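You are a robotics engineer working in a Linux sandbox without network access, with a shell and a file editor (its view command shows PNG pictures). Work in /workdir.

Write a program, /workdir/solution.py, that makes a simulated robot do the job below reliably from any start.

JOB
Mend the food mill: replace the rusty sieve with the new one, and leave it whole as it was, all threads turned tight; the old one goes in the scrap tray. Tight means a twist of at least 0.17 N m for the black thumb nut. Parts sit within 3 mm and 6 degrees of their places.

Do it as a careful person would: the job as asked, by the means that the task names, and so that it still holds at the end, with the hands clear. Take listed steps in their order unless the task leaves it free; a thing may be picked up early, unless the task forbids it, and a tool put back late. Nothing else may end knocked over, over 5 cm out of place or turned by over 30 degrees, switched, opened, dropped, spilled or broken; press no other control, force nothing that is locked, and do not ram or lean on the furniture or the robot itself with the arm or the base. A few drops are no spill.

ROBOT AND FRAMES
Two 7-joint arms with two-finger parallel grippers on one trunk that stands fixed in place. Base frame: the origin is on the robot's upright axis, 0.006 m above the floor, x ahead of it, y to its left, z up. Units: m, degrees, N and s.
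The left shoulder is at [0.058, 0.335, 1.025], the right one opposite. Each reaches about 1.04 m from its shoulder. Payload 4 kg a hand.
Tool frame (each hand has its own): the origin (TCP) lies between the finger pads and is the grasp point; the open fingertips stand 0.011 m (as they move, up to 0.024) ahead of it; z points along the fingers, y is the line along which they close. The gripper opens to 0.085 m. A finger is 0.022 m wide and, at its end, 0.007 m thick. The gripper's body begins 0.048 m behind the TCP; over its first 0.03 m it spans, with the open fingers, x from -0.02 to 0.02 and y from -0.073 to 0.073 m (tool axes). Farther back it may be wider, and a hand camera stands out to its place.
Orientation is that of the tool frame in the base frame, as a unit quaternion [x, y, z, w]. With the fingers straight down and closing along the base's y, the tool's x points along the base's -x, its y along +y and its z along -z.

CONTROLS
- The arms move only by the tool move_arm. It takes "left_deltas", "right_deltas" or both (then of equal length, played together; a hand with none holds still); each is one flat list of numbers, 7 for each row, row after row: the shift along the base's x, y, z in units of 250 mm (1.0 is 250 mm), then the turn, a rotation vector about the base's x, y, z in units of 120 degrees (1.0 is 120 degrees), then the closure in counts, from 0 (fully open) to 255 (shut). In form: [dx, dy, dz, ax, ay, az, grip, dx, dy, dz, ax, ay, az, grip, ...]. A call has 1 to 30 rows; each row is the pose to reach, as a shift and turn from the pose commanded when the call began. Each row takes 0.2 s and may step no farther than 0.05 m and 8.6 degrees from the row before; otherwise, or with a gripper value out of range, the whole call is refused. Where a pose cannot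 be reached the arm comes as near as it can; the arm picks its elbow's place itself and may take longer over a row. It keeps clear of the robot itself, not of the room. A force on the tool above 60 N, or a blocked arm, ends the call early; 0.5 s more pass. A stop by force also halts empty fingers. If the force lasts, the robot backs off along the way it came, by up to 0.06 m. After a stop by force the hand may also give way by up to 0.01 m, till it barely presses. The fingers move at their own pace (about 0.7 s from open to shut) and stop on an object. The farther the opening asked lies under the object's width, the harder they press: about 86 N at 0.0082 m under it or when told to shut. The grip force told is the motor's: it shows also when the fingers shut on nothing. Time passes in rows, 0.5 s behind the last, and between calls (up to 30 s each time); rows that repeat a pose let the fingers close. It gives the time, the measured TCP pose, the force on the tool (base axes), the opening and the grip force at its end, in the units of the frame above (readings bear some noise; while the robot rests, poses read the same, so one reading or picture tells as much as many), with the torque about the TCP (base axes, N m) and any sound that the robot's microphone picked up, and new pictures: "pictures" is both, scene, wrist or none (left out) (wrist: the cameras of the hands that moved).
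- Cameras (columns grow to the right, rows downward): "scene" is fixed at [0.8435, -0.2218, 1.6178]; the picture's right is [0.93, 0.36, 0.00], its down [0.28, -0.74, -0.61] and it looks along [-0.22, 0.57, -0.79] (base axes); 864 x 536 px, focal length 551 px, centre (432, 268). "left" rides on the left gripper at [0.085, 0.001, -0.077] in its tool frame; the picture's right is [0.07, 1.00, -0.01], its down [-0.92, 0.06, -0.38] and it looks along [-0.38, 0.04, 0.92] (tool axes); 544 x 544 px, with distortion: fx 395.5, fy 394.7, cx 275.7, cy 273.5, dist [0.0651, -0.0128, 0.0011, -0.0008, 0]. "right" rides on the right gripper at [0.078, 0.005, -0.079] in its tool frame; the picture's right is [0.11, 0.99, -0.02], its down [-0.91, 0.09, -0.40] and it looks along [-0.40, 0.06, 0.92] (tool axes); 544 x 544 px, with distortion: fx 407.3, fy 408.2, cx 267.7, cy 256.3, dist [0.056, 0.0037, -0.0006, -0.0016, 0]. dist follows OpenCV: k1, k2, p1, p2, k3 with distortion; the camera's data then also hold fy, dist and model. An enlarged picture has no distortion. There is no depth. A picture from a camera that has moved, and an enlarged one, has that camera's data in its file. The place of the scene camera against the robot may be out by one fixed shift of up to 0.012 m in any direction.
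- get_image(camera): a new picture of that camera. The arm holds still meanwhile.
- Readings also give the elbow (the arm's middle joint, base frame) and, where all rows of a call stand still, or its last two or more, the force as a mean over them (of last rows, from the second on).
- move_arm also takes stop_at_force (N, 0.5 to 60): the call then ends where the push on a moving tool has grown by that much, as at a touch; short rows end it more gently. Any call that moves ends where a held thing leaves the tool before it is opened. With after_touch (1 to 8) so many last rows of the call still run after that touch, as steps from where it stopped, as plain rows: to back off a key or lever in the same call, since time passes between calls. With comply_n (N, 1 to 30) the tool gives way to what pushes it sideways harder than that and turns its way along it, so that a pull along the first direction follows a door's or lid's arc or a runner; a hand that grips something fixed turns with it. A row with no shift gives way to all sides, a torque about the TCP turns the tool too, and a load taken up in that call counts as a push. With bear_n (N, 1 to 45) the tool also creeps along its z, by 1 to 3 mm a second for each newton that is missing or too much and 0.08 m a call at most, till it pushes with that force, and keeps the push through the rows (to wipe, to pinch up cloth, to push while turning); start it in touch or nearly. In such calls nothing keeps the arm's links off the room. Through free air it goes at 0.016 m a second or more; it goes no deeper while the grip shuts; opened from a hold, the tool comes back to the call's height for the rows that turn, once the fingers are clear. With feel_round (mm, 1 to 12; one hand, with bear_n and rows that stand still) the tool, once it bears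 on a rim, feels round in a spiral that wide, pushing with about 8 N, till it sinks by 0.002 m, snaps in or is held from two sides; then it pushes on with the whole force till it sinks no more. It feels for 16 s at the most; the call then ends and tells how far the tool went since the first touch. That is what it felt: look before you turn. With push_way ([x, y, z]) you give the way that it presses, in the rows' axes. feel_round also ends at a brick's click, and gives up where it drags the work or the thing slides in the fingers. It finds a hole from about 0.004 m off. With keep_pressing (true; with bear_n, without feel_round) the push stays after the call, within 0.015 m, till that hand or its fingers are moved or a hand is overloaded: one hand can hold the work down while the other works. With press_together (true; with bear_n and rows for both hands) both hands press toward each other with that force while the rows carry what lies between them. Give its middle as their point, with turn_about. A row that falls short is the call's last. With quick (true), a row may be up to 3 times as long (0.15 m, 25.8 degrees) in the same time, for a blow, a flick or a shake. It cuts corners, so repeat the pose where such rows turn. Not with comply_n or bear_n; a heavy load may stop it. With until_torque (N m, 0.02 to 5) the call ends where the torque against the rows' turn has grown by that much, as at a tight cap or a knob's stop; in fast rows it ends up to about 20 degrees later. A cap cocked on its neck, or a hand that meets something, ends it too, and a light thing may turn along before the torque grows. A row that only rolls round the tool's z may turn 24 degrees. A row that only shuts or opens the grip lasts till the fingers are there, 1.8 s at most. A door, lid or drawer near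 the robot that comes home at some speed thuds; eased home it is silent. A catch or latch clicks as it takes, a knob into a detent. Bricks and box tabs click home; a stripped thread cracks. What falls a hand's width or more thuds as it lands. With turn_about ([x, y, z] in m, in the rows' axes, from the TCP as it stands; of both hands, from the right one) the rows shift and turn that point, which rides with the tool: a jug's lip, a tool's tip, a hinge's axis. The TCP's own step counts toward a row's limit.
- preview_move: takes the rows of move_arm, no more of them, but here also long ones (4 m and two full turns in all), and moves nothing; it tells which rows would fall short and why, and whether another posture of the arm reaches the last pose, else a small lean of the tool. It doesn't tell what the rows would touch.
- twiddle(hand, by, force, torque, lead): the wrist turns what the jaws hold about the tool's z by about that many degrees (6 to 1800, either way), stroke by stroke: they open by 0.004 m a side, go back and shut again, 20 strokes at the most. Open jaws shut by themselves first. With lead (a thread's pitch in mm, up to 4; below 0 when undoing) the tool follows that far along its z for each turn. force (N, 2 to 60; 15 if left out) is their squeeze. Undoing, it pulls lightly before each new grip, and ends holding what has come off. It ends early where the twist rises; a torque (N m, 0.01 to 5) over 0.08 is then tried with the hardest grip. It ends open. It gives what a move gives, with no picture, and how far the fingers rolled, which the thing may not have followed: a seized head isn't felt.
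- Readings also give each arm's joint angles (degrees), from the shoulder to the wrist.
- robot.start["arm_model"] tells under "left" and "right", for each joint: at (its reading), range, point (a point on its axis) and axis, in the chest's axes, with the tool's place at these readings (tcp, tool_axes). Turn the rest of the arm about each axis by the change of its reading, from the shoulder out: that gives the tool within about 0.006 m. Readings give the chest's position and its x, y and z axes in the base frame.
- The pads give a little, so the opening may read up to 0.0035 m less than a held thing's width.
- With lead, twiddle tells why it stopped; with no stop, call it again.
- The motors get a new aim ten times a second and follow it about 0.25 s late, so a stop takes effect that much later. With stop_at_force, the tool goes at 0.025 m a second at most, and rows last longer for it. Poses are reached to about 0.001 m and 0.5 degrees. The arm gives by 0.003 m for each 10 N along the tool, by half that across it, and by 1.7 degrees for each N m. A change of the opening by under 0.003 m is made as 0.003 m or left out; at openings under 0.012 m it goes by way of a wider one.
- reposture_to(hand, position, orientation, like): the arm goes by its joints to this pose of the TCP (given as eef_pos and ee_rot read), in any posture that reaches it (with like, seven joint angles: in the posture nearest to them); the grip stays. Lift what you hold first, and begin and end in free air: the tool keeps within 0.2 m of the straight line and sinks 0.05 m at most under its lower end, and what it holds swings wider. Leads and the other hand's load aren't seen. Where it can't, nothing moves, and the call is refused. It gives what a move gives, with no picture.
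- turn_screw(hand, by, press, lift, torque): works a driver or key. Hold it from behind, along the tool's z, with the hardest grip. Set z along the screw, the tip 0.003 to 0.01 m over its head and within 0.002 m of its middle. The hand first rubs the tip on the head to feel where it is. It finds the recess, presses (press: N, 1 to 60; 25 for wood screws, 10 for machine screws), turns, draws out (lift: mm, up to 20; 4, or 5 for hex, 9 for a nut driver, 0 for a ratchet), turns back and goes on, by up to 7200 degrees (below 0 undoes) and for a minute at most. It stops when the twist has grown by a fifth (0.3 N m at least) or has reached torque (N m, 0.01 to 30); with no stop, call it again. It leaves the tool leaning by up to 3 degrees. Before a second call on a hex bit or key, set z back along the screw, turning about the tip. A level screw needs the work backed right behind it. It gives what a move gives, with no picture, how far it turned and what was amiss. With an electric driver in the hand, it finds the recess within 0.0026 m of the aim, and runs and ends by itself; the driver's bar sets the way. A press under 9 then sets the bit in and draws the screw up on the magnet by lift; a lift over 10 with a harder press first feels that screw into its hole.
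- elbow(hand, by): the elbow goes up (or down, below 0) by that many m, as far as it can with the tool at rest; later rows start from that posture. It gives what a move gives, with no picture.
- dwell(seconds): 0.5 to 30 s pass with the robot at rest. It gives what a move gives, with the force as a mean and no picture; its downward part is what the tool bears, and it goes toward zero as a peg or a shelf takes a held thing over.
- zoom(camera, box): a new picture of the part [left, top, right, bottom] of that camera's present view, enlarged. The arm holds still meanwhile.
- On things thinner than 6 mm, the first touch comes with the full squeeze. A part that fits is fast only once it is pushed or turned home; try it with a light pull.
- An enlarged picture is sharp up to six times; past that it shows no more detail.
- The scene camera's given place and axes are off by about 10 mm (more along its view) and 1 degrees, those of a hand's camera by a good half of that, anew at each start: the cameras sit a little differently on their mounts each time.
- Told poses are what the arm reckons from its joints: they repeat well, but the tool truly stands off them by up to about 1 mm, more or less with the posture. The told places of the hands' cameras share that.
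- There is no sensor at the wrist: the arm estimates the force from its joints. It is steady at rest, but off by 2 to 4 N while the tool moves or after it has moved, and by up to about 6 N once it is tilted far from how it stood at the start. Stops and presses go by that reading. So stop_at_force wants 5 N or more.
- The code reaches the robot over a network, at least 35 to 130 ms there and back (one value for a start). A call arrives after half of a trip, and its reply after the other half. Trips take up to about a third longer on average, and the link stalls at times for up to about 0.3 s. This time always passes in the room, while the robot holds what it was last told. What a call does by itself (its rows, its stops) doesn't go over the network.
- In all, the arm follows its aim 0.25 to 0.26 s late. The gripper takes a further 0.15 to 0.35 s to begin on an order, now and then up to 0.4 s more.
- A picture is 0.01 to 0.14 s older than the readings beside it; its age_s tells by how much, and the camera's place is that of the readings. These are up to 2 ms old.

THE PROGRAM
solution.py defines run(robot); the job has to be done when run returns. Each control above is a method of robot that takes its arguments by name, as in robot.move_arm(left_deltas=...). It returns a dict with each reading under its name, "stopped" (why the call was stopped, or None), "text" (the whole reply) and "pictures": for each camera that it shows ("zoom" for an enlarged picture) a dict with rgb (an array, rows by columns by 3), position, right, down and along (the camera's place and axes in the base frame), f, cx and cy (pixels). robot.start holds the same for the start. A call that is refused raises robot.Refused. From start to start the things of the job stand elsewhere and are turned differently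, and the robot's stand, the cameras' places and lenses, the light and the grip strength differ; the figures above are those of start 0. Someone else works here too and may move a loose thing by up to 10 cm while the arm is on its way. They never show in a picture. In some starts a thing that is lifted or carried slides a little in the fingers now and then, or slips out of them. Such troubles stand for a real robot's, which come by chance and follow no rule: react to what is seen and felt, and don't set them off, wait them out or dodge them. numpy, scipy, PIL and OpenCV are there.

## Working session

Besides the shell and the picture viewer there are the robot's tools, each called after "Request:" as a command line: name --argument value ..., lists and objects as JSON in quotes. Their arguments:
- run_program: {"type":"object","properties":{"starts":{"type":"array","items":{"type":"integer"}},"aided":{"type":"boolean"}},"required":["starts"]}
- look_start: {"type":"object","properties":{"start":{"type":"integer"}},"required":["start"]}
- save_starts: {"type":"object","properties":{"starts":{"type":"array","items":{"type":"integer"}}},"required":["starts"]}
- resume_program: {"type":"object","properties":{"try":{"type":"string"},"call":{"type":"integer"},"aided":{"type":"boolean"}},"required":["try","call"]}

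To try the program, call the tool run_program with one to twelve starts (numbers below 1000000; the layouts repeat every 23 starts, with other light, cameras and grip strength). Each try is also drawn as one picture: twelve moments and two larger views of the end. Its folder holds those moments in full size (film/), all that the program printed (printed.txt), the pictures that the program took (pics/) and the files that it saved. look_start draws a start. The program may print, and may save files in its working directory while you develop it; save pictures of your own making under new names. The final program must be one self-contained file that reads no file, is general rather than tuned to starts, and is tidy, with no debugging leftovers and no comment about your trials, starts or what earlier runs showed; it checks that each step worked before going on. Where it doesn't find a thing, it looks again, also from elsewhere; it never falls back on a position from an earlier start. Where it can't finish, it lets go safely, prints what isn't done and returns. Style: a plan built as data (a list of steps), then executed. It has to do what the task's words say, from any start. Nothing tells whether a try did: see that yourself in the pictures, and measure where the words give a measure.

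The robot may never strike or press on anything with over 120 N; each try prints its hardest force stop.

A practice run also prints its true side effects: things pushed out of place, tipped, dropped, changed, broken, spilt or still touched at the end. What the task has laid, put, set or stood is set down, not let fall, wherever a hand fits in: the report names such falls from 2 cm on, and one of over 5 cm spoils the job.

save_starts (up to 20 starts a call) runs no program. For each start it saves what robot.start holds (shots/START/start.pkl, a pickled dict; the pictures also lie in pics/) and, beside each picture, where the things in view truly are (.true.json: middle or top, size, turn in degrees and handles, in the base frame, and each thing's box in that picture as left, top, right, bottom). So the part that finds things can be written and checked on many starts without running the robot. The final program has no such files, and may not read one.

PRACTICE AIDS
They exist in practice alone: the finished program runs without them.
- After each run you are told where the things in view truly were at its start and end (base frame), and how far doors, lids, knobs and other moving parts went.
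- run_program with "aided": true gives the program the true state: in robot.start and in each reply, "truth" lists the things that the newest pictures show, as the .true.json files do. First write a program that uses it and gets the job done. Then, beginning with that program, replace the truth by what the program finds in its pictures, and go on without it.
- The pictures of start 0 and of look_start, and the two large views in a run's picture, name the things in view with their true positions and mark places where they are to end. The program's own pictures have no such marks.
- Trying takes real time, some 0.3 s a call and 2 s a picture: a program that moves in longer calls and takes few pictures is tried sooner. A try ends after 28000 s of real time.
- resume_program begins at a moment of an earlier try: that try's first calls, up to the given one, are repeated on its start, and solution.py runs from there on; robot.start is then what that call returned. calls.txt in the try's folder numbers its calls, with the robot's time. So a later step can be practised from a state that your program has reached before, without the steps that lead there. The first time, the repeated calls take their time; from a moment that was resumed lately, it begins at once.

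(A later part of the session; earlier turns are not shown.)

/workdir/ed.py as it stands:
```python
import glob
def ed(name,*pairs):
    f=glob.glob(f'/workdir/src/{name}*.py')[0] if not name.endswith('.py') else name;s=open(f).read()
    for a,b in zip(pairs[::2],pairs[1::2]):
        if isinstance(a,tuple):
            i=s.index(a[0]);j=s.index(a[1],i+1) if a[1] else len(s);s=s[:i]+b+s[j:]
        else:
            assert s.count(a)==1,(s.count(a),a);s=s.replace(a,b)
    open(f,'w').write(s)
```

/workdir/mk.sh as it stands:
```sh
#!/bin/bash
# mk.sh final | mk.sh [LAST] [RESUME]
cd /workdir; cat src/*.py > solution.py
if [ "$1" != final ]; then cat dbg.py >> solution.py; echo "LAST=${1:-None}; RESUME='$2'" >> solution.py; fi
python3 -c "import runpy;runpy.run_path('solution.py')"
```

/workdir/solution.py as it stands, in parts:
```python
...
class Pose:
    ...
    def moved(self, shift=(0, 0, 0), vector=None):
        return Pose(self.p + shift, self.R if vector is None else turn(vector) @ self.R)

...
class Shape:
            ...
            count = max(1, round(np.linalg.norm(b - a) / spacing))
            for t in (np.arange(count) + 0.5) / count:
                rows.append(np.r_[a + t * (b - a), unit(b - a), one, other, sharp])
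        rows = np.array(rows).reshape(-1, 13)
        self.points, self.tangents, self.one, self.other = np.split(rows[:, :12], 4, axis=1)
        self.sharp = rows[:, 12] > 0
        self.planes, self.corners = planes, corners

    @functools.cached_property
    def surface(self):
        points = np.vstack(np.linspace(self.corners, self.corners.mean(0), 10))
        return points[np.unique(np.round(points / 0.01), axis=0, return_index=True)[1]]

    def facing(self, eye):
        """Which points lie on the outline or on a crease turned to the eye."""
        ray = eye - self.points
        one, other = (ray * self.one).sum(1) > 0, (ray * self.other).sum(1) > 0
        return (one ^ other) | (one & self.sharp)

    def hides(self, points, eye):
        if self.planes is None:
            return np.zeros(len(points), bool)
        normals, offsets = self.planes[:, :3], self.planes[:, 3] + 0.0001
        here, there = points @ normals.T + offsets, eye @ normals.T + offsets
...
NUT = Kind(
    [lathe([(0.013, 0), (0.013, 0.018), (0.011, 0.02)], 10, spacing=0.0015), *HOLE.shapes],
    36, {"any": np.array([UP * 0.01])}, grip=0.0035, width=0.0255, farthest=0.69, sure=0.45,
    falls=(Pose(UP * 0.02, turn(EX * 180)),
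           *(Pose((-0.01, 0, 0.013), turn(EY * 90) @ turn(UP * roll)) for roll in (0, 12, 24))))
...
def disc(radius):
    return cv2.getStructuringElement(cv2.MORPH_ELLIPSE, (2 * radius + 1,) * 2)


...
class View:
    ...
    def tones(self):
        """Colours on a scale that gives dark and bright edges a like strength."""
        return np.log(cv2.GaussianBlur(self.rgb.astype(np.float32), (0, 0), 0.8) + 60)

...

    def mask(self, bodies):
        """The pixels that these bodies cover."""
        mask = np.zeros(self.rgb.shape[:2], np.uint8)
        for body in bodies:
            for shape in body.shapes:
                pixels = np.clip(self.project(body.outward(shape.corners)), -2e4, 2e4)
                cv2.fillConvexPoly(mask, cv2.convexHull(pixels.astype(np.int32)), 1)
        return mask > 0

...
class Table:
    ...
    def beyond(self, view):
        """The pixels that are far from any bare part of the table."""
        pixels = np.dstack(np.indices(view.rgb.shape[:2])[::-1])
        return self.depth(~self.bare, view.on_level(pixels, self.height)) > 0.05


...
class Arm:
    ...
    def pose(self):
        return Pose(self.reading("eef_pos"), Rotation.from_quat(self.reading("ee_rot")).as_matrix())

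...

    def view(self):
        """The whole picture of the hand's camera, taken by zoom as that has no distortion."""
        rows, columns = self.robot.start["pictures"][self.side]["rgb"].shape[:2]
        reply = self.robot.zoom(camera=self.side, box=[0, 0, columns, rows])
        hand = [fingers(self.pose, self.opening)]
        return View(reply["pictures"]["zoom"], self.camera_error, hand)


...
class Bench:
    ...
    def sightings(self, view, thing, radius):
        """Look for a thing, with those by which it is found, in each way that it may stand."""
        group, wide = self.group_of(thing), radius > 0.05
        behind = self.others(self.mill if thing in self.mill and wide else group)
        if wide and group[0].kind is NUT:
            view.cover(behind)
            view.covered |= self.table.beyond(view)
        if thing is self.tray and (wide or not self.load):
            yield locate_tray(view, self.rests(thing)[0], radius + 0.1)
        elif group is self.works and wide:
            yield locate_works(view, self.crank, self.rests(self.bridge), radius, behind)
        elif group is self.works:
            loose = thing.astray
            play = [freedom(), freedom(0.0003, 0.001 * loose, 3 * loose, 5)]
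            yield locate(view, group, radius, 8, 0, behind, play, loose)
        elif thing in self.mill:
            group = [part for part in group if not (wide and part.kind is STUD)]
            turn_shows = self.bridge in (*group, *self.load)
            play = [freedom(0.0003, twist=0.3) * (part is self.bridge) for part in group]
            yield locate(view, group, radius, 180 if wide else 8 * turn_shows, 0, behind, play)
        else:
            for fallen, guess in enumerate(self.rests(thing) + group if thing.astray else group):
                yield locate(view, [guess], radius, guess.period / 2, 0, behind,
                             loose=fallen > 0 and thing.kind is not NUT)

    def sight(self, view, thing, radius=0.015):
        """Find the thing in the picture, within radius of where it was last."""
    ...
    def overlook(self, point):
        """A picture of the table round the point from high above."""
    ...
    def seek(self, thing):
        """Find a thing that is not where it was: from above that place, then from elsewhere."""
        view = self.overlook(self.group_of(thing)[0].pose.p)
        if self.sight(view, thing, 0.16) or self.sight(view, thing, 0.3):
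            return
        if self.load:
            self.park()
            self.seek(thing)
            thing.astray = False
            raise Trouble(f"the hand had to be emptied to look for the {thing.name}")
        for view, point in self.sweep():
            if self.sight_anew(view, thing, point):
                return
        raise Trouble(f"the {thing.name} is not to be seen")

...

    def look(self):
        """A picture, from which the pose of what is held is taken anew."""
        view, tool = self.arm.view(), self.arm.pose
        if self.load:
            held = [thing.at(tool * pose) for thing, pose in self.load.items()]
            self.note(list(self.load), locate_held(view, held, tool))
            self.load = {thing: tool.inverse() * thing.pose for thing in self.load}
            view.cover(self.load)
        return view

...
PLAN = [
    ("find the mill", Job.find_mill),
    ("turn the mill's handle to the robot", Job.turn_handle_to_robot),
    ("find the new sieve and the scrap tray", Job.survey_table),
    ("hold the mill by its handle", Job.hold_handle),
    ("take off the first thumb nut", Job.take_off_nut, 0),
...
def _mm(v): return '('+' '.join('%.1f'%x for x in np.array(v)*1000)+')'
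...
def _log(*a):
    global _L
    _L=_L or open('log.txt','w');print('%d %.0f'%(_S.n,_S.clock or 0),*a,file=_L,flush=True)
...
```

```bash
cd /workdir && cp src_062/*.py src/ && python3 - <<'E'
from ed import ed
ed('c_', '''    def mask(self, bodies):''', '''    @functools.cached_property
    def blots(self):
        """The pixels in and next to solid dark spots, such as a nut makes from afar."""
        fine, coarse = (cv2.morphologyEx(self.tones.mean(2), cv2.MORPH_CLOSE, disc(radius))
                        for radius in (round(0.015 * self.f), round(0.075 * self.f)))
        return cv2.dilate((coarse - fine > 0.1).astype(np.uint8), disc(round(0.02 * self.f))) > 0

    def mask(self, bodies):''')
ed('f_', ('    def view(self):', '        hand = [fingers'), '''    def view(self, zoom=1.0):
        """The picture of the hand's camera, or its middle; taken by zoom, it has no distortion."""
        half = np.array(self.robot.start["pictures"][self.side]["rgb"].shape[1::-1]) / 2
        box = np.r_[half - half / zoom, half + half / zoom].round().astype(int)
        reply = self.robot.zoom(camera=self.side, box=box.tolist())
''')
ed('g_', '''            view.covered |= self.table.beyond(view)
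''', '''            view.covered |= self.table.beyond(view) | ~view.blots
''', '''        if self.sight(view, thing, 0.16) or self.sight(view, thing, 0.3):
            return
''', '''        if (self.sight(view, thing, 0.16)
                or thing.kind is NUT and self.sight(self.look(zoom=1.8), thing, 0.16)
                or self.sight(view, thing, 0.3)):
            return
''', '    def look(self):', '    def look(self, zoom=1.0):', 'view, tool = self.arm.view(), self.arm.pose', 'view, tool = self.arm.view(zoom), self.arm.pose')
E
awk 'length>100' src/*.py; grep -m1 "STEP 6" runs/062_start223/log.txt; ./mk.sh 7 062_start223/state6.pkl; cat >> solution.py <<'E'
def _exp(j):
    NUT.sure=0.3
    for nut in j.nuts:
        p=nut.pose
        for sh in ((0,0,0),(0.06,0.05,0),(-0.05,0.06,0)):
            v=j.overlook(p.p+sh)
            for z in (1,1.8):
                nut.pose=p.moved(sh);nut.astray=True;t=time.process_time()
                w=v if z==1 else j.look(z)
                _log('EXP',z,w.f,j.sight(w,nut,0.16),_mm(nut.pose.p-p.p),round(nut.pose.tilt),'%.2f'%nut.share,'%.1f'%(time.process_time()-t))
        nut.pose=p
PLAN[6]=('exp',_exp)
E
```

```text
166 389 STEP 6 let go of the handle real 738 mem 296
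```

```bash
cd /workdir; ls; cat mk.sh; diff -r src src_062; tail -60 solution.py
```

```text
cal.pkl
dbg.py
dev.py
dims.py
e1.py
ed.py
exp.py
exp2.py
exp3.py
exp4.py
lay.py
lib0.py
mk.sh
pics
pk.py
pv.py
queue.txt
runs
rv.py
sheet.py
shots
show.py
sm.py
solution.py
src
src_027
src_034
src_048
src_049
src_051
src_056
src_059
src_062
src_old
start0
t1.py
t10.py
t11.py
t12.py
t13.py
t14.py
t15.py
t16.py
t17.py
t18.py
t19.py
t2.py
t20.py
t21.py
t22.py
t23.py
t24.py
t25.py
t26.py
t27.py
t28.py
t29.py
t3.py
t30.py
t31.py
t32.py
t33.py
t34.py
t35.py
t36.py
t37.py
t38.py
t39.py
t4.py
t40.py
t41.py
t42.py
t43.py
t44.pkl
t44.py
t44_0.pkl
t44_1.pkl
t45.py
t46.py
t47.py
t5.py
t6.py
t7.py
t8.py
t9.py
tl.py
v
#!/bin/bash
# mk.sh final | mk.sh [LAST] [RESUME]
cd /workdir; cat src/*.py > solution.py
if [ "$1" != final ]; then cat dbg.py >> solution.py; echo "LAST=${1:-None}; RESUME='$2'" >> solution.py; fi
python3 -c "import runpy;runpy.run_path('solution.py')"
diff -r src/c_view.py src_062/c_view.py
70,76d69
<     @functools.cached_property
<     def blots(self):
<         """The pixels in and next to solid dark spots, such as a nut makes from afar."""
<         fine, coarse = (cv2.morphologyEx(self.tones.mean(2), cv2.MORPH_CLOSE, disc(radius))
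<                         for radius in (round(0.015 * self.f), round(0.075 * self.f)))
<         return cv2.dilate((coarse - fine > 0.1).astype(np.uint8), disc(round(0.02 * self.f))) > 0
< 
diff -r src/f_arm.py src_062/f_arm.py
179,183c179,182
<     def view(self, zoom=1.0):
<         """The picture of the hand's camera, or its middle; taken by zoom, it has no distortion."""
<         half = np.array(self.robot.start["pictures"][self.side]["rgb"].shape[1::-1]) / 2
<         box = np.r_[half - half / zoom, half + half / zoom].round().astype(int)
<         reply = self.robot.zoom(camera=self.side, box=box.tolist())
---
>     def view(self):
>         """The whole picture of the hand's camera, taken by zoom as that has no distortion."""
>         rows, columns = self.robot.start["pictures"][self.side]["rgb"].shape[:2]
>         reply = self.robot.zoom(camera=self.side, box=[0, 0, columns, rows])
diff -r src/g_bench.py src_062/g_bench.py
80c80
<             view.covered |= self.table.beyond(view) | ~view.blots
---
>             view.covered |= self.table.beyond(view)
143,145c143
<         if (self.sight(view, thing, 0.16)
<                 or thing.kind is NUT and self.sight(self.look(zoom=1.8), thing, 0.16)
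<                 or self.sight(view, thing, 0.3)):
---
>         if self.sight(view, thing, 0.16) or self.sight(view, thing, 0.3):
185c183
<     def look(self, zoom=1.0):
---
>     def look(self):
187c185
<         view, tool = self.arm.view(zoom), self.arm.pose
---
>         view, tool = self.arm.view(), self.arm.pose
for _n in('look','hold'): _wrap(Bench,_n,lambda s,r,a,k:[_log('  held',t.name,_mm(p(UP*t.kind.grip*t.size)),p.axis.round(3)) for t,p in s.load.items()])
_wrap(Job,'inspect_nut',lambda s,r,a,k:_log('  nut height %.2f'%(r*1000),_mm(a[0].pose.p),'off stud',_mm(a[0].pose.p-s.seat_on(a[1])),[(x['centre'],x['yaw']) for x in _S.truth or [] if 'nut' in x['name']]))
_loc=locate
def locate(v,th,*a,**k):
    r=_loc(v,th,*a,**k)
    if th[0].name=='stud': _log('  stud',r and (_mm(r[0].pose.p-th[0].pose.p),round(float(r[0].share),2)))
    return r
_tlg=Job.twist_let_go
def _tlg2(s,nut):
    a=s.arm;t,y=a.reading('torque')[2],a.pose.yaw;r=_tlg(s,nut);_log('  parts %.2f %.2f'%(t-a.reading('torque')[2],wrap(y-a.pose.yaw)/1.7));return r
Job.twist_let_go=_tlg2
_wrap(Job,'twist_let_go',lambda s,r,a,k:_log('  twist %.2f'%min(r),'z %.1f'%(1000*(a[0].pose.p[2]-s.seat_on(s.studs[0])[2]))))
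_wrap(Job,'measure_mill',lambda s,r,a,k:_log('  cam',_mm(s.arm.camera_error.p),turn_between(np.eye(3),s.arm.camera_error.R).round(2)))
_wrap(Job,'comes_off',lambda s,r,a,k:_log('  off',r))
_ti=Trouble.__init__
def _tinit(s,*a): _ti(s,*a);_log('TROUBLE',*a)
Trouble.__init__=_tinit
def _dump(j,i):
    def P(p): return p and (p.p,p.R)
    pickle.dump(dict(step=i,home=P(j.home),n=_S.n,start=_S.start,side=j.arm.side,aim=P(j.arm.aim),told=P(j.arm.told),asked=j.arm.asked,err=P(j.arm.camera_error),helper=(P(j.helper.aim),P(j.helper.told),j.helper.asked,j.helper.reply,P(j.rest)),reply=j.arm.reply,things=_things(j),
      load=[(j.things.index(t),P(p)) for t,p in j.load.items()],table=(j.table.cells,j.table.bare,j.table.height),rest={k:v for k,v in vars(j).items() if isinstance(v,(float,int,bool,np.ndarray))}),open('state%d.pkl'%i,'wb'))
def _restore(j,d):
    j.arm=a=[a for a in j.arms if a.side==d['side']][0];a.aim=Pose(*d['aim']);a.told=Pose(*d.get('told',d['aim']));a.asked=d['asked'];a.camera_error=Pose(*d['err']);a.reply=d['reply']
    j.helper=h=[b for b in j.arms if b is not a][0];x=d['helper'];h.aim=Pose(*x[0]);h.told=Pose(*x[1]);h.asked=x[2];h.reply=x[3];j.rest=Pose(*x[4])
    for t,x in zip(j.things,d['things']): t.pose=x[1] and Pose(*x[1]);t.size=x[2]
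    j.mill=[t for t,x in zip(j.things,d['things']) if x[4]];j.load={j.things[i]:Pose(*p) for i,p in d['load']}
    j.table=Table(np.zeros(3));j.table.cells,j.table.bare,j.table.height=d['table'];vars(j).update(d['rest']);j.home=Pose(*d['home']) if 'home' in d else upright(j.bowl.pose.p-d['rest'].get('drawn',0),d['rest']['first_yaw']);_S.n=d['n']
_run=run
def run(robot):
    global _S
    _S=_Spy(robot);d=None
    if RESUME: d=pickle.load(open('/workdir/runs/'+RESUME,'rb'));_S.start=d['start']
    def init(s,r,a,k):
        _S.job=s
        if d:_restore(s,d)
        if d and 'fresh' in d: s.arm.reply=robot.start;s.arm.settle();s.arm.asked=s.arm.opening;s.things[d['fresh']].astray=True
    _wrap(Job,'__init__',init)
    def mk(i,title,f):
        def g(j,*a):
            if j.table and not os.path.exists('state%d.pkl'%i): _dump(j,i)
            _log('STEP',i,title,'real %.0f'%(time.time()-t0),'mem',resource.getrusage(0).ru_maxrss//1024);return f(j,*a)
        return g
    t0=time.time()
    PLAN[:]=[(t,mk(i,t,f),*a) for i,(t,f,*a) in enumerate(PLAN)][d['step'] if d else 0:LAST]
    try: _run(_S)
    except Exception: _log(traceback.format_exc());print(traceback.format_exc()[-500:])
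    _log('END real %.0f'%(time.time()-t0),'mem',resource.getrusage(0).ru_maxrss//1024)
LAST=7; RESUME='062_start223/state6.pkl'
def _exp(j):
    NUT.sure=0.3
    for nut in j.nuts:
        p=nut.pose
        for sh in ((0,0,0),(0.06,0.05,0),(-0.05,0.06,0)):
            v=j.overlook(p.p+sh)
            for z in (1,1.8):
                nut.pose=p.moved(sh);nut.astray=True;t=time.process_time()
                w=v if z==1 else j.look(z)
                _log('EXP',z,w.f,j.sight(w,nut,0.16),_mm(nut.pose.p-p.p),round(nut.pose.tilt),'%.2f'%nut.share,'%.1f'%(time.process_time()-t))
        nut.pose=p
PLAN[6]=('exp',_exp)
```

Request:
resume_program --try "062_start223" --call 166

```text
start 223: the program ran to its end; ended at 480 s after 19 calls; force stops 0; side effects: fm bowl is still touched; picture: runs/063_start223/film.png
truly, at the start (base frame, m): food mill bowl middle [0.636, 0.603, 0.778], turned -67.0 degrees; new sieve middle [0.764, 0.371, 0.741], turned 19.0 degrees; mill paddle middle [0.658, 0.552, 0.792], turned -67.0 degrees; blue mill bridge middle [0.658, 0.552, 0.812], turned -67.0 degrees; black thumb nut middle [0.564, 0.511, 0.827], turned -67.0 degrees; black thumb nut middle [0.752, 0.592, 0.829], turned -74.0 degrees; mill crank middle [0.67, 0.525, 0.839], turned -67.0 degrees; rusty sieve middle [0.658, 0.552, 0.76], turned -67.0 degrees; scrap top [0.948, 0.149, 0.733], turned -41.0 degrees; tablecloth clip middle [0.71, -0.142, 0.751], turned 38.0 degrees; magazine middle [0.875, -0.413, 0.804], turned 32.0 degrees; magazine middle [0.88, -0.42, 0.814], turned 35.0 degrees; magazine middle [0.875, -0.399, 0.794], turned 51.0 degrees; magazine middle [0.876, -0.4, 0.784], turned 25.0 degrees; magazine middle [0.888, -0.412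, 0.774], turned 30.0 degrees
truly, at the end (base frame, m): food mill bowl middle [0.614, 0.517, 0.778], turned 40.0 degrees; new sieve middle [0.764, 0.371, 0.741], turned 19.0 degrees; mill paddle middle [0.657, 0.553, 0.792], turned 40.0 degrees; blue mill bridge middle [0.657, 0.553, 0.812], turned 40.0 degrees; black thumb nut middle [0.637, 0.381, 0.739], turned -120.0 degrees; black thumb nut middle [0.458, 0.691, 0.739], turned -119.0 degrees; mill crank middle [0.68, 0.572, 0.839], turned 40.0 degrees; rusty sieve middle [0.657, 0.553, 0.76], turned 40.0 degrees; scrap top [0.948, 0.149, 0.733], turned -41.0 degrees
The mill is mended.
```

```bash
cd /workdir; grep EXP runs/063*/log.txt; tail -3 runs/063*/log.txt
```

```text
169 394 EXP 1 451.4 True (-0.1 -0.4 -0.7) 0 0.53 6.7
170 394 EXP 1.8 801.5 True (-0.1 -0.2 -0.7) 0 0.74 7.7
172 411 EXP 1 451.4 True (0.3 0.1 -0.7) 0 0.50 5.7
173 411 EXP 1.8 801.5 True (0.2 -0.1 -0.7) 0 0.51 7.8
175 426 EXP 1 451.4 True (0.0 -0.7 -0.7) 0 0.45 6.7
176 426 EXP 1.8 801.5 True (0.0 -0.2 -0.7) 0 0.59 7.2
178 443 EXP 1 451.4 True (-0.6 -0.3 -0.9) 0 0.53 6.6
179 443 EXP 1.8 801.5 True (-0.3 -0.1 -0.9) 0 0.78 7.4
181 459 EXP 1 451.4 True (-0.5 -0.2 -0.9) 0 0.47 5.8
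182 459 EXP 1.8 801.5 True (-0.5 0.0 -0.9) 0 0.57 6.6
184 473 EXP 1 451.4 True (-0.4 -0.6 -0.9) 0 0.48 6.6
185 473 EXP 1.8 801.5 True (-0.7 -0.2 -0.9) 0 0.65 7.4
185 473   seen thumb nut (637.3 381.2 729.4) yaw 3.9 tilt 0.0 size 0.978 share 0.65
185 473 EXP 1.8 801.5 True (-0.7 -0.2 -0.9) 0 0.65 7.4
185 473 END real 246 mem 244
```

```bash
cd /workdir; cp -r src src_063; awk 'length>100' src/*.py; ./mk.sh final; wc solution.py; grep -n -i -E "open\(|pickle|truth|start [0-9]|debug|trial|earlier|TODO|print\(" solution.py; python3 -m pyflakes solution.py 2>&1 | head; cat src/h_job.py
```

```text
 1955 10229 90518 solution.py
1940:            print(f"Trouble: {trouble}")
1953:            print("Not done:", "; ".join(title for title, *_ in PLAN[index:]))
1955:    print("The mill is mended.")
python3.13: No module named pyflakes
# --------------------------------------------------------------------------------------- job

SWEEP = 126                       # degrees to either side in a stroke on a thumb nut
FREE_STROKES = 5                  # that a thumb nut surely makes before it comes to its seat
SEAT_TWIST = 0.27                 # the rise in N m that ends a stroke
SNUG_TWIST, TIGHT_TWIST = 0.08, 0.17
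TWIST_DOUBT = 0.11                # by how much a single reading may be too high


def surely_tight(twists):
    """Whether the latest readings show enough twist; the fewer count, the wider the margin."""
    return any(np.mean(twists[-count:], axis=0).min() > TIGHT_TWIST + TWIST_DOUBT / count ** 0.5
               for count in range(1, len(twists) + 1))


class Job(Bench):
    """The steps of the repair. Each can be begun again after it has raised Trouble."""

    def __init__(self, robot):
        super().__init__(robot)
        self.rest = None                  # where the helping hand waits
        self.home = None                  # the pose in which the mill is to be left
        self.crank_turn = 0.0             # against the bowl, as it was found

    # Finding the things

    def glimpse_mill(self, view):
        """Where the picture shows a blue bridge across a red handle, or None."""
        ahead = upright((0.6, 0, ROUGH_TABLE))
        group = [part.at(ahead, ROUGH_SIZE) for part in (self.bowl, self.bridge)]
        pivot = centre_of(group[0])
        shifts = np.array([(x, y, 0) for x in steps_within(0.45, 0.008)
                           for y in steps_within(1, 0.008)])
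        span = int(0.25 * view.f / (view.camera.p - pivot)[2])
        near_red = ndimage.maximum_filter(view.colours["red"], span)
        shifts = shifts[view.sample(near_red, view.project(pivot + shifts), 0) > 0.5]
        scores = np.array([colour_match(view, regrouped(group, pivot, vector=UP * yaw), shifts)
                           for yaw in range(0, 360, 5)])
        if scores.size and scores.max() > 0.6:
            yaw, place = np.unravel_index(scores.argmax(), scores.shape)
            return group[0].pose.moved(shifts[place], UP * 5 * yaw)
        return None

    def first_views(self):
        """The scene's picture; then, with the arms drawn back, that of each camera."""
        yield View(self.robot.get_image(camera="scene")["pictures"]["scene"])
        for arm in self.arms:
            arm.reposture(Pose(arm.shoulder + (0.42, 0, 0.08), pointing(0, 45)))
        yield View(self.robot.get_image(camera="scene")["pictures"]["scene"])
        for arm in self.arms:
            yield arm.view()

    def find_mill(self):
        """The nearer arm is to do the work, and the other to help."""
        for scene in self.first_views():
            rough = self.glimpse_mill(scene)
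            if rough:
                break
        else:
            raise Trouble("the mill is not to be seen")
        self.arm, self.helper = sorted(self.arms, key=lambda arm: apart(arm.shoulder, rough.p))
        heading = self.helper.outward(rough.p)
        self.rest = Pose(self.helper.shoulder + 0.33 * toward(heading), pointing(heading, 0))
        self.helper.reposture(self.rest)
        self.measure_mill(rough)
        scene.told = scene.told.moved(self.bowl.pose.p - rough.p)
        self.table = Table(self.bowl.pose.p)
        self.table.update(scene, apart(self.table.cells, self.bowl.pose.p) < 0.25)

    def measure_mill(self, rough):
        """Get the mill's pose and size, and the true seat of the camera, from four sides."""
        arm, views, pixels, keys = self.arm, [], [], ring(0.09, RIM, 8)
        group = [part.at(rough, ROUGH_SIZE) for part in (self.bowl, self.bridge)]
        stands = [lambda mill: arm.viewpoint(mill(UP * RIM), 0.38),
                  lambda mill: arm.viewpoint(mill((0.04, 0, RIM)), 0.28, lean=40),
                  lambda mill: Pose(mill(UP * 0.19), pointing(arm.outward(mill.p) + 80, 0)),
                  lambda mill: Pose(mill(UP * 0.17), pointing(arm.outward(mill.p) - 80, 0))]
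        for stand in stands:
            arm.reposture(stand(group[0].pose))
            views.append(arm.view())
            views[-1].error = views[0].error
            group = locate(views[-1], group, *((0.03, 3, 0.1) if pixels else (0.16, 40, 0.12)))
            if not group:
                raise Trouble("the mill does not show clearly")
            bowl, _ = refine(views[-1:], group, freedom(0.003, 0.01, 1, 2, 0.03))
            pixels.append(views[-1].project(bowl.outward(keys)))
            group = bowl, _ = calibrate(views, pixels, group, keys)
        group += search(views[0], [self.crank.at(bowl.pose, bowl.size)], 0.002, 180)[0]
        together = freedom(0.005, 0.005, 0, 2, 0.02)
        each = [freedom(), freedom(0.0005, 0.0002, 0, 0.3), freedom(0.001, 0.0002, 0.3, 2)]
        for spans in ((6, 3, 2), (2, 2)):
            self.assemble(group[0])
            group = refine(views, group, together, each, self.nuts, True, spans)
        if min(part.share for part in group) < 0.55:
            raise Trouble("the pictures of the mill do not agree")
        arm.camera_error = views[0].error
        self.assemble(group[0])
        self.note([self.bowl, self.bridge, self.crank], group)
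        self.home, self.crank_turn = self.bowl.pose, self.crank.pose.yaw - self.bowl.pose.yaw

    def assemble(self, bowl):
        """Take every part of the mill to be in its place on this bowl."""
        for part in self.mill:
            part.pose, part.size = bowl.pose, bowl.size
        for stud, nut, side in zip(self.studs, self.nuts, (1, -1)):
            stud.pose = Pose(bowl.outward(EY * side * STUD_OUT), bowl.pose.R)
            nut.pose = upright(self.seat_on(stud))
        self.old.pose, self.new.size = upright(bowl.outward(UP * SIEVE_SEAT)), bowl.size

    def seek(self, thing):
        """If someone else has moved the mill, it is to stay where they have put it."""
        before = self.bowl.pose.p
        super().seek(thing)
        self.home = self.home.moved(self.bowl.pose.p - before)

    def survey_table(self):
        for view, point in self.sweep():
            for thing in (self.new, self.tray):
                if not thing.pose:
                    self.sight_anew(view, thing, point)
        for thing in (self.new, self.tray):
            if not thing.pose:
                raise Trouble(f"the {thing.name} is not to be seen")

    # Holding the mill still

    def handle_grasp(self, bowl):
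        return Pose(bowl.outward(HANDLE), pointing(bowl.pose.yaw, 70))

    def spare_reach_at(self, bowl):
        """How easily one hand gets to the handle of this bowl, and the other over both nuts."""
        over_nuts = [Pose(bowl.outward((0, side * STUD_OUT, 0.15)), pointing(0, 0))
                     for side in (1, -1)]
        return min(self.helper.spare_reach(self.handle_grasp(bowl)),
                   *map(self.arm.spare_reach, over_nuts))

    def turn_handle_to_robot(self):
        """The mill is also drawn into reach, as far as its feet stay well on the table."""
        place = self.bowl.pose.p
        spare = self.spare_reach_at(self.bowl.at(upright(place, bearing(place))))
        away = max(np.clip(spare - 0.01, -0.1, 0), min(0.125 - self.table.inland(place), 0.03))
        self.slide_mill(upright(place + toward(bearing(place)) * away, bearing(place)))

    def turn_mill_back(self):
        if self.home and self.bridge in self.mill and not self.load:
            self.slide_mill(self.home)

    def slide_mill(self, goal):
        """Take the mill by its bridge, and slide it on its feet to this pose."""
        arm, bowl, bridge = self.arm, self.bowl, self.bridge
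        halfway = bowl.pose.yaw + wrap(goal.yaw - bowl.pose.yaw) / 2
        side = 90 if wrap(arm.outward(bowl.pose.p) - halfway) > -20 else -90

        def tool(rise=0.0):
            heading = bowl.pose.yaw + side
            place = bridge.middle - toward(heading) * 0.055 * bridge.size
            return Pose(place + UP * (fingertip(BRIDGE.width) + rise), pointing(heading, 0))

        self.open_round(bridge)
        self.inspect(bowl, lambda: tool(0.08))
        self.reach_round(bridge, tool())
        self.squeeze(bridge, HARDEST)
        hand = bowl.pose.inverse() * arm.aim
        way = [between(bowl.pose, goal, share) * hand for share in np.linspace(0, 1, 30)]
        arm.move(way, pace=0.005)
        self.note([bowl], [bowl.at(goal)])
        self.open_round(bridge)
        self.inspect(bowl, lambda: tool(0.08))
        if abs(wrap(bowl.pose.yaw - goal.yaw)) > 4 or apart(bowl.pose.p, goal.p) > 0.01:
            raise Trouble("the mill has not gone with the hand")

    def hold_handle(self):
        """The helping hand keeps the mill from turning with the nuts."""
        helper, bowl, width = self.helper, self.bowl, HANDLE_WIDTH * self.bowl.size
        self.release_handle()
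        if self.spare_reach_at(bowl) < 0:
            self.turn_handle_to_robot()
        helper.grip(width + 0.025)
        for rise in (0.08, 0.035):
            self.inspect(bowl, lambda: self.arm.viewpoint(bowl.pose(UP * RIM), 0.28))
            tool = self.helping_hand.pose = self.handle_grasp(bowl)
            helper.move([tool.moved(UP * 0.08)], [tool.moved(UP * rise)])
        if helper.feel(tool) > 0.004:
            raise Trouble("something is in the way at the mill's handle")
        helper.grip(width - FIRM)
        if not helper.pinches(width):
            raise Trouble("the fingers have missed the mill's handle")

    def release_handle(self):
        helper = self.helper
        if self.helping_hand.pose:
            helper.grip(HANDLE_WIDTH + 0.025)
            helper.move([helper.aim.moved(UP * 0.08)], [self.rest])
            self.helping_hand.pose = None

    # The thumb nuts

    def seat_on(self, stud):
        return stud.outward(UP * NUT_SEAT)

    def inspect_nut(self, nut, stud, swerve):
        """Find a nut on its stud. Returns how high it stands over its seat."""
        self.open_round(nut)
        view = self.inspect(nut, lambda: self.grasp(nut, 0, swerve, 0.03))
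        seen = locate(view, [nut], 0.008, 18, loose=True)
        if not seen:
            if locate(view, [stud], 0.001):
                self.mill.remove(nut)
                nut.astray = True
            raise Trouble("the thumb nut does not stand on its stud")
        seat, ray = self.seat_on(stud), centre_of(seen[0]) - view.camera.p
        along = (seat - seen[0].pose.p)[:2] @ ray[:2] / (ray[:2] @ ray[:2])
        nut.pose = seen[0].pose.moved(along * ray)
        return nut.pose.p[2] - seat[2]

    def swerve_at(self, nut):
        """How far the hand over the nut is turned from the middle of its range."""
        return wrap(self.arm.aim.yaw - self.arm.outward(nut.pose.p))

    def wind(self, nut, angle, **options):
        """Turn the gripped nut, following its thread. False if the hand was stopped."""
        before = self.swerve_at(nut)
        free = self.arm.screw(nut.pose.p, angle, PITCH, **options)
        angle = angle if free else self.swerve_at(nut) - before
        nut.pose = nut.pose.moved(UP * PITCH * angle / 360, UP * angle)
        return free

    def regrip(self, nut, swerve, squeeze):
        """Open, turn the hand by whole flats to about this swerve, and grip the nut again."""
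        self.open_round(nut)
        square = self.grasp(nut, 0, self.swerve_at(nut))
        if self.arm.aim.tilt < 179 or np.linalg.norm(square.p - self.arm.aim.p) > 0.002:
            self.arm.move([square])
        self.arm.screw(nut.pose.p, NUT.period * round((swerve - self.swerve_at(nut)) / NUT.period))
        self.squeeze(nut, squeeze)

    def take_off_nut(self, end):
        nut, stud = self.nuts[end], self.studs[end]
        if nut in self.mill:
            self.unscrew(nut, stud)
        self.put_by([nut], 0)

    def unscrew(self, nut, stud):
        """Undo the nut stroke by stroke, and end holding it."""
        height = self.inspect_nut(nut, stud, 18 - SWEEP)
        seated = nut.pose.p[2] - max(height, 0)
        self.reach_round(nut, self.grasp(nut, 0, 18 - SWEEP))
        self.squeeze(nut, HARDEST)
        self.wind(nut, 40, pace=8)
        while nut.pose.p[2] < seated + 2 * THREAD:
            self.wind(nut, SWEEP - self.swerve_at(nut))
            if nut.pose.p[2] > seated + THREAD / 2 and self.comes_off(nut, stud):
                return
            self.regrip(nut, -SWEEP, FIRM)
        raise Trouble("the thumb nut does not come off")

    def comes_off(self, nut, stud):
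        """Pull lightly at the nut, and keep it if the mill is felt and seen to stay behind."""
        arm, start, drag, views = self.arm, self.arm.aim, self.arm.drag, []
        held = arm.pose.inverse() * nut.pose
        for pull in (0.0035, 0.01):
            arm.move([start.moved(UP * pull)], pace=0.004)
            if arm.drag > drag + 0.002:
                break
            views.append(arm.view())
            views[-1].cover([nut.at(arm.pose * held, nut.size * 1.15)])
        bridge_end = np.vstack([ring(radius, RIM, 180) for radius in np.arange(0.01, 0.02, 0.0003)])
        if len(views) == 2 and has_stayed(*views, stud.outward(bridge_end)):
            nut.pose = arm.pose * held
            self.hold([nut])
        else:
            arm.move([start], pace=0.003)
        return bool(self.load)

    def screw_on_nut(self, end):
        nut, stud = self.nuts[end], self.studs[end]
        if nut in self.mill:
            self.inspect_nut(nut, stud, SWEEP - 18)
            self.reach_round(nut, self.grasp(nut, 0, SWEEP - 18))
        else:
            self.start_nut(nut, stud)
            for _ in range(FREE_STROKES - 1):
                self.regrip(nut, SWEEP, FIRM)
                self.wind(nut, -2 * SWEEP)
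        self.tighten(nut)
        self.lift(0.03)
        if self.inspect_nut(nut, stud, 0) > 0.0015:
            raise Trouble("the thumb nut sticks above its seat")

    def start_nut(self, nut, stud):
        """Fetch the nut, set it on its stud and give it the first stroke."""
        self.fetch([nut], 0, 10)
        over = UP * 0.028 - 0.012 * toward(self.arm.outward(stud.pose.p) + SWEEP)
        view = self.inspect(stud, lambda: self.holding_at(self.seat_on(stud) + over, SWEEP))
        if abs(lean_of(self.load[nut])) > 10:
            raise Trouble("the thumb nut has slid in the fingers")
        seen = locate(view, [stud], 0.001, behind=self.others([stud]))
        self.slip_over(self.seat_on(seen[0] if seen else stud))
        held = self.load.pop(nut)
        nut.pose = upright(self.arm.aim(held.p), nut.pose.yaw)
        self.mill.append(nut)
        self.wind(nut, -2 * SWEEP)
        nut.pose = at_level(nut.pose, self.arm.pose * held)

    def slip_over(self, seat):
        """Lower the nut to the thread; while it comes to rest high, try a little to each side."""
        tool = self.holding_at(seat + UP * (THREAD - 0.0007), SWEEP)
        for offset in (0, *ring(0.0015, 0, 4)):
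            if self.lower(tool.moved(offset), 0.01, slack=0.002):
                return
            self.lift(0.007)
        if not self.lower(tool, 0.01, slack=0.003):
            raise Trouble("the thumb nut does not go over its stud")

    def tighten(self, nut):
        """Turn the nut down till its seat is felt, and on till it withstands enough twist."""
        twists = []
        for _ in range(24):
            self.regrip(nut, SWEEP, HARDEST)
            if twists and np.mean(twists[-1]) > SNUG_TWIST:
                self.wind(nut, -8, pace=2)
            elif not self.wind(nut, -2 * SWEEP, until_torque=SEAT_TWIST):
                self.wind(nut, -7, pace=2)
            twists.append(self.twist_let_go(nut))
            if surely_tight(twists):
                return
        raise Trouble("the thumb nut does not come tight")

    def twist_let_go(self, nut):
        """Open the fingers, and give the twist that they had kept up on the nut.

        It is read twice: from the drop in torque, and from how far the hand springs on.
        """
        arm = self.arm
        torque, yaw = arm.reading("torque")[2], arm.pose.yaw
        self.open_round(nut)
        return torque - arm.reading("torque")[2], wrap(yaw - arm.pose.yaw) / TWIST_GIVE

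    # The works and the sieves

    def put_by(self, things, lean):
        """Stand things on the table, and see where they have come to be."""
        self.fetch(things, lean, STEEPEST)
        self.lift(0.04 if things is self.works else 0.005)
        self.park()
        self.find_near(things, lean)

    def lift_out_works(self):
        self.put_by(self.works, EASY_LEAN)

    def rust_in_tray(self):
        """Find the scrap tray, and tell whether the rusty sieve lies in its middle."""
        self.arm.grip(WIDEST)
        view = self.inspect(self.tray, lambda: self.arm.viewpoint(self.tray.pose.p, 0.32, over=6))
        return colour_match(view, [self.old.at(self.tray.pose.moved(UP * TRAY_FLOOR))]) > 0.7

    def scrap_old_sieve(self):
        def place(rise=0.0):
            return self.tray.pose(UP * (TRAY_FLOOR + rise))

        def tool(rise=0.0):
            """Where the tray is far, the sieve is tipped and set down on its near edge."""
            lean = self.lean_for(self.old.at(upright(place())), 0)
            tilt = max(0, lean - lean_of(self.load[self.old]))
            middle = place(rise + 0.052 * np.sin(np.radians(tilt)))
            tipped = Pose(middle, turn(toward(self.arm.outward(middle) - 90) * tilt))
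            return tipped * self.holding_at(middle).moved(-middle)

        if not self.load and self.rust_in_tray():
            return
        needed = self.lean_for(self.old.at(upright(place())))
        self.fetch([self.old], min(needed, STEEPEST_IN_BOWL), STEEPEST)
        self.inspect(self.tray, lambda: tool(0.06).moved(-0.03 * toward(self.arm.outward(place()))))
        self.lower(tool())
        self.let_go()
        self.old.astray = not self.rust_in_tray()
        if self.old.astray:
            raise Trouble("the rusty sieve does not lie in the scrap tray")

    def fit_new_sieve(self):
        def tool(rise=0.0):
            return self.holding_at(self.bowl.outward(UP * SIEVE_SEAT) + UP * rise)

        self.fetch([self.new], EASY_LEAN, STEEPEST_IN_BOWL + 2)
        self.inspect(self.bowl, lambda: tool(0.1))
        if not self.lower(tool(), 0.012):
            raise Trouble("the new sieve does not go down to its seat")
        self.let_go()
        self.inspect(self.new, lambda: self.arm.viewpoint(self.bowl.pose.p, 0.24))
        if apart(self.new.pose.p, self.bowl.pose.p) > 0.004 or self.new.pose.tilt > 5:
            raise Trouble("the new sieve does not lie in its seat")
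        self.mill.append(self.new)

    def put_back_works(self):
        def tool(rise=0.0):
            tools = [self.bowl.pose.moved(UP * rise, UP * yaw) * self.load[self.bridge].inverse()
                     for yaw in (0, 180)]
            return min(tools, key=lambda tool: abs(wrap(tool.yaw - self.arm.outward(tool.p))))

        self.fetch(self.works, EASY_LEAN, STEEPEST)
        self.inspect(self.bowl, lambda: tool(0.075).moved(self.bowl.pose.R[:, 0] * -0.035))
        if not self.lower(tool(), 0.028):
            raise Trouble("the bridge does not go down over the studs")
        self.bridge.pose = self.bowl.pose
        self.crank.pose = upright(self.bowl.pose.p, self.crank.pose.yaw)
        self.mill += self.works
        self.let_go()

    def set_crank(self, slack):
        """See that the crank is in its place, and turn it to within slack of how it pointed."""
        crank = self.crank
        self.open_round(crank)
        for _ in range(3):
            self.find_from(crank, lambda: self.arm.viewpoint(crank.middle, 0.27, over=12))
            angle = wrap(self.bowl.pose.yaw + self.crank_turn - crank.pose.yaw)
            if abs(angle) < slack:
                return
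            tool = self.grasp(crank, self.lean_for(crank, 0), -angle / 2)
            self.travel(tool.moved(UP * 0.05))
            self.reach_round(crank, tool)
            self.squeeze(crank, FIRM)
            self.arm.screw(crank.middle, angle, pace=4)
            crank.pose = crank.pose.moved(vector=UP * angle)
            self.open_round(crank)
            self.lift(0.05)
        raise Trouble("the crank does not turn")

    def recover(self):
        """After a trouble, keep what is still held, let go of all else, and back off."""
        if not self.table:
            return
        self.mishaps += 1
        if self.load and not self.pinches(self.held):
            self.lose_load()
        if not self.load:
            self.arm.grip(max(self.arm.asked, min(self.arm.opening + 0.011, 0.045)))
        if self.arm.aim.p[2] < self.table.height + 0.18:
            self.lift(0.03)

    def empty_hand(self):
        """Put by what is held; if that cannot be done, set it down where the hand is."""
        if self.load and self.mishaps < 2:
            self.park()
        elif self.load:
            self.arm.feel(Pose(at_height(self.arm.aim.p, self.table.height), self.arm.aim.R), 12)
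            self.let_go()

    def stand_clear(self):
        if self.table:
            self.overlook(self.bowl.pose.p)


PLAN = [
    ("find the mill", Job.find_mill),
    ("turn the mill's handle to the robot", Job.turn_handle_to_robot),
    ("find the new sieve and the scrap tray", Job.survey_table),
    ("hold the mill by its handle", Job.hold_handle),
    ("take off the first thumb nut", Job.take_off_nut, 0),
    ("take off the second thumb nut", Job.take_off_nut, 1),
    ("let go of the handle", Job.release_handle),
    ("lift out the crank, bridge and paddle", Job.lift_out_works),
    ("put the rusty sieve in the scrap tray", Job.scrap_old_sieve),
    ("lay the new sieve in the bowl", Job.fit_new_sieve),
    ("put back the crank, bridge and paddle", Job.put_back_works),
    ("turn the crank clear of the studs", Job.set_crank, 25),
    ("hold the mill by its handle again", Job.hold_handle),
    ("screw the second thumb nut tight", Job.screw_on_nut, 1),
    ("screw the first thumb nut tight", Job.screw_on_nut, 0),
    ("let go of the handle again", Job.release_handle),
    ("turn the mill back as it stood", Job.turn_mill_back),
    ("turn the crank back as it stood", Job.set_crank, 3),
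    ("stand clear", Job.stand_clear),
]
WIND_UP = [Job.empty_hand, Job.release_handle, Job.turn_mill_back, Job.stand_clear]


def attempt(job, step, details=(), patience=6):
    """Do a step, beginning it again after each trouble. False if it does not work out."""
    while patience > 0:
        try:
            step(job, *details)
            return True
        except (Trouble, job.robot.Refused) as trouble:
            print(f"Trouble: {trouble}")
            patience -= 4 if isinstance(trouble, Blocked) else 1
            with contextlib.suppress(Trouble, job.robot.Refused):
                job.recover()
    return False


def run(robot):
    job = Job(robot)
    for index, (_, step, *details) in enumerate(PLAN):
        if not attempt(job, step, details):
            for last_step in WIND_UP:
                attempt(job, last_step)
            print("Not done:", "; ".join(title for title, *_ in PLAN[index:]))
            return
    print("The mill is mended.")
```

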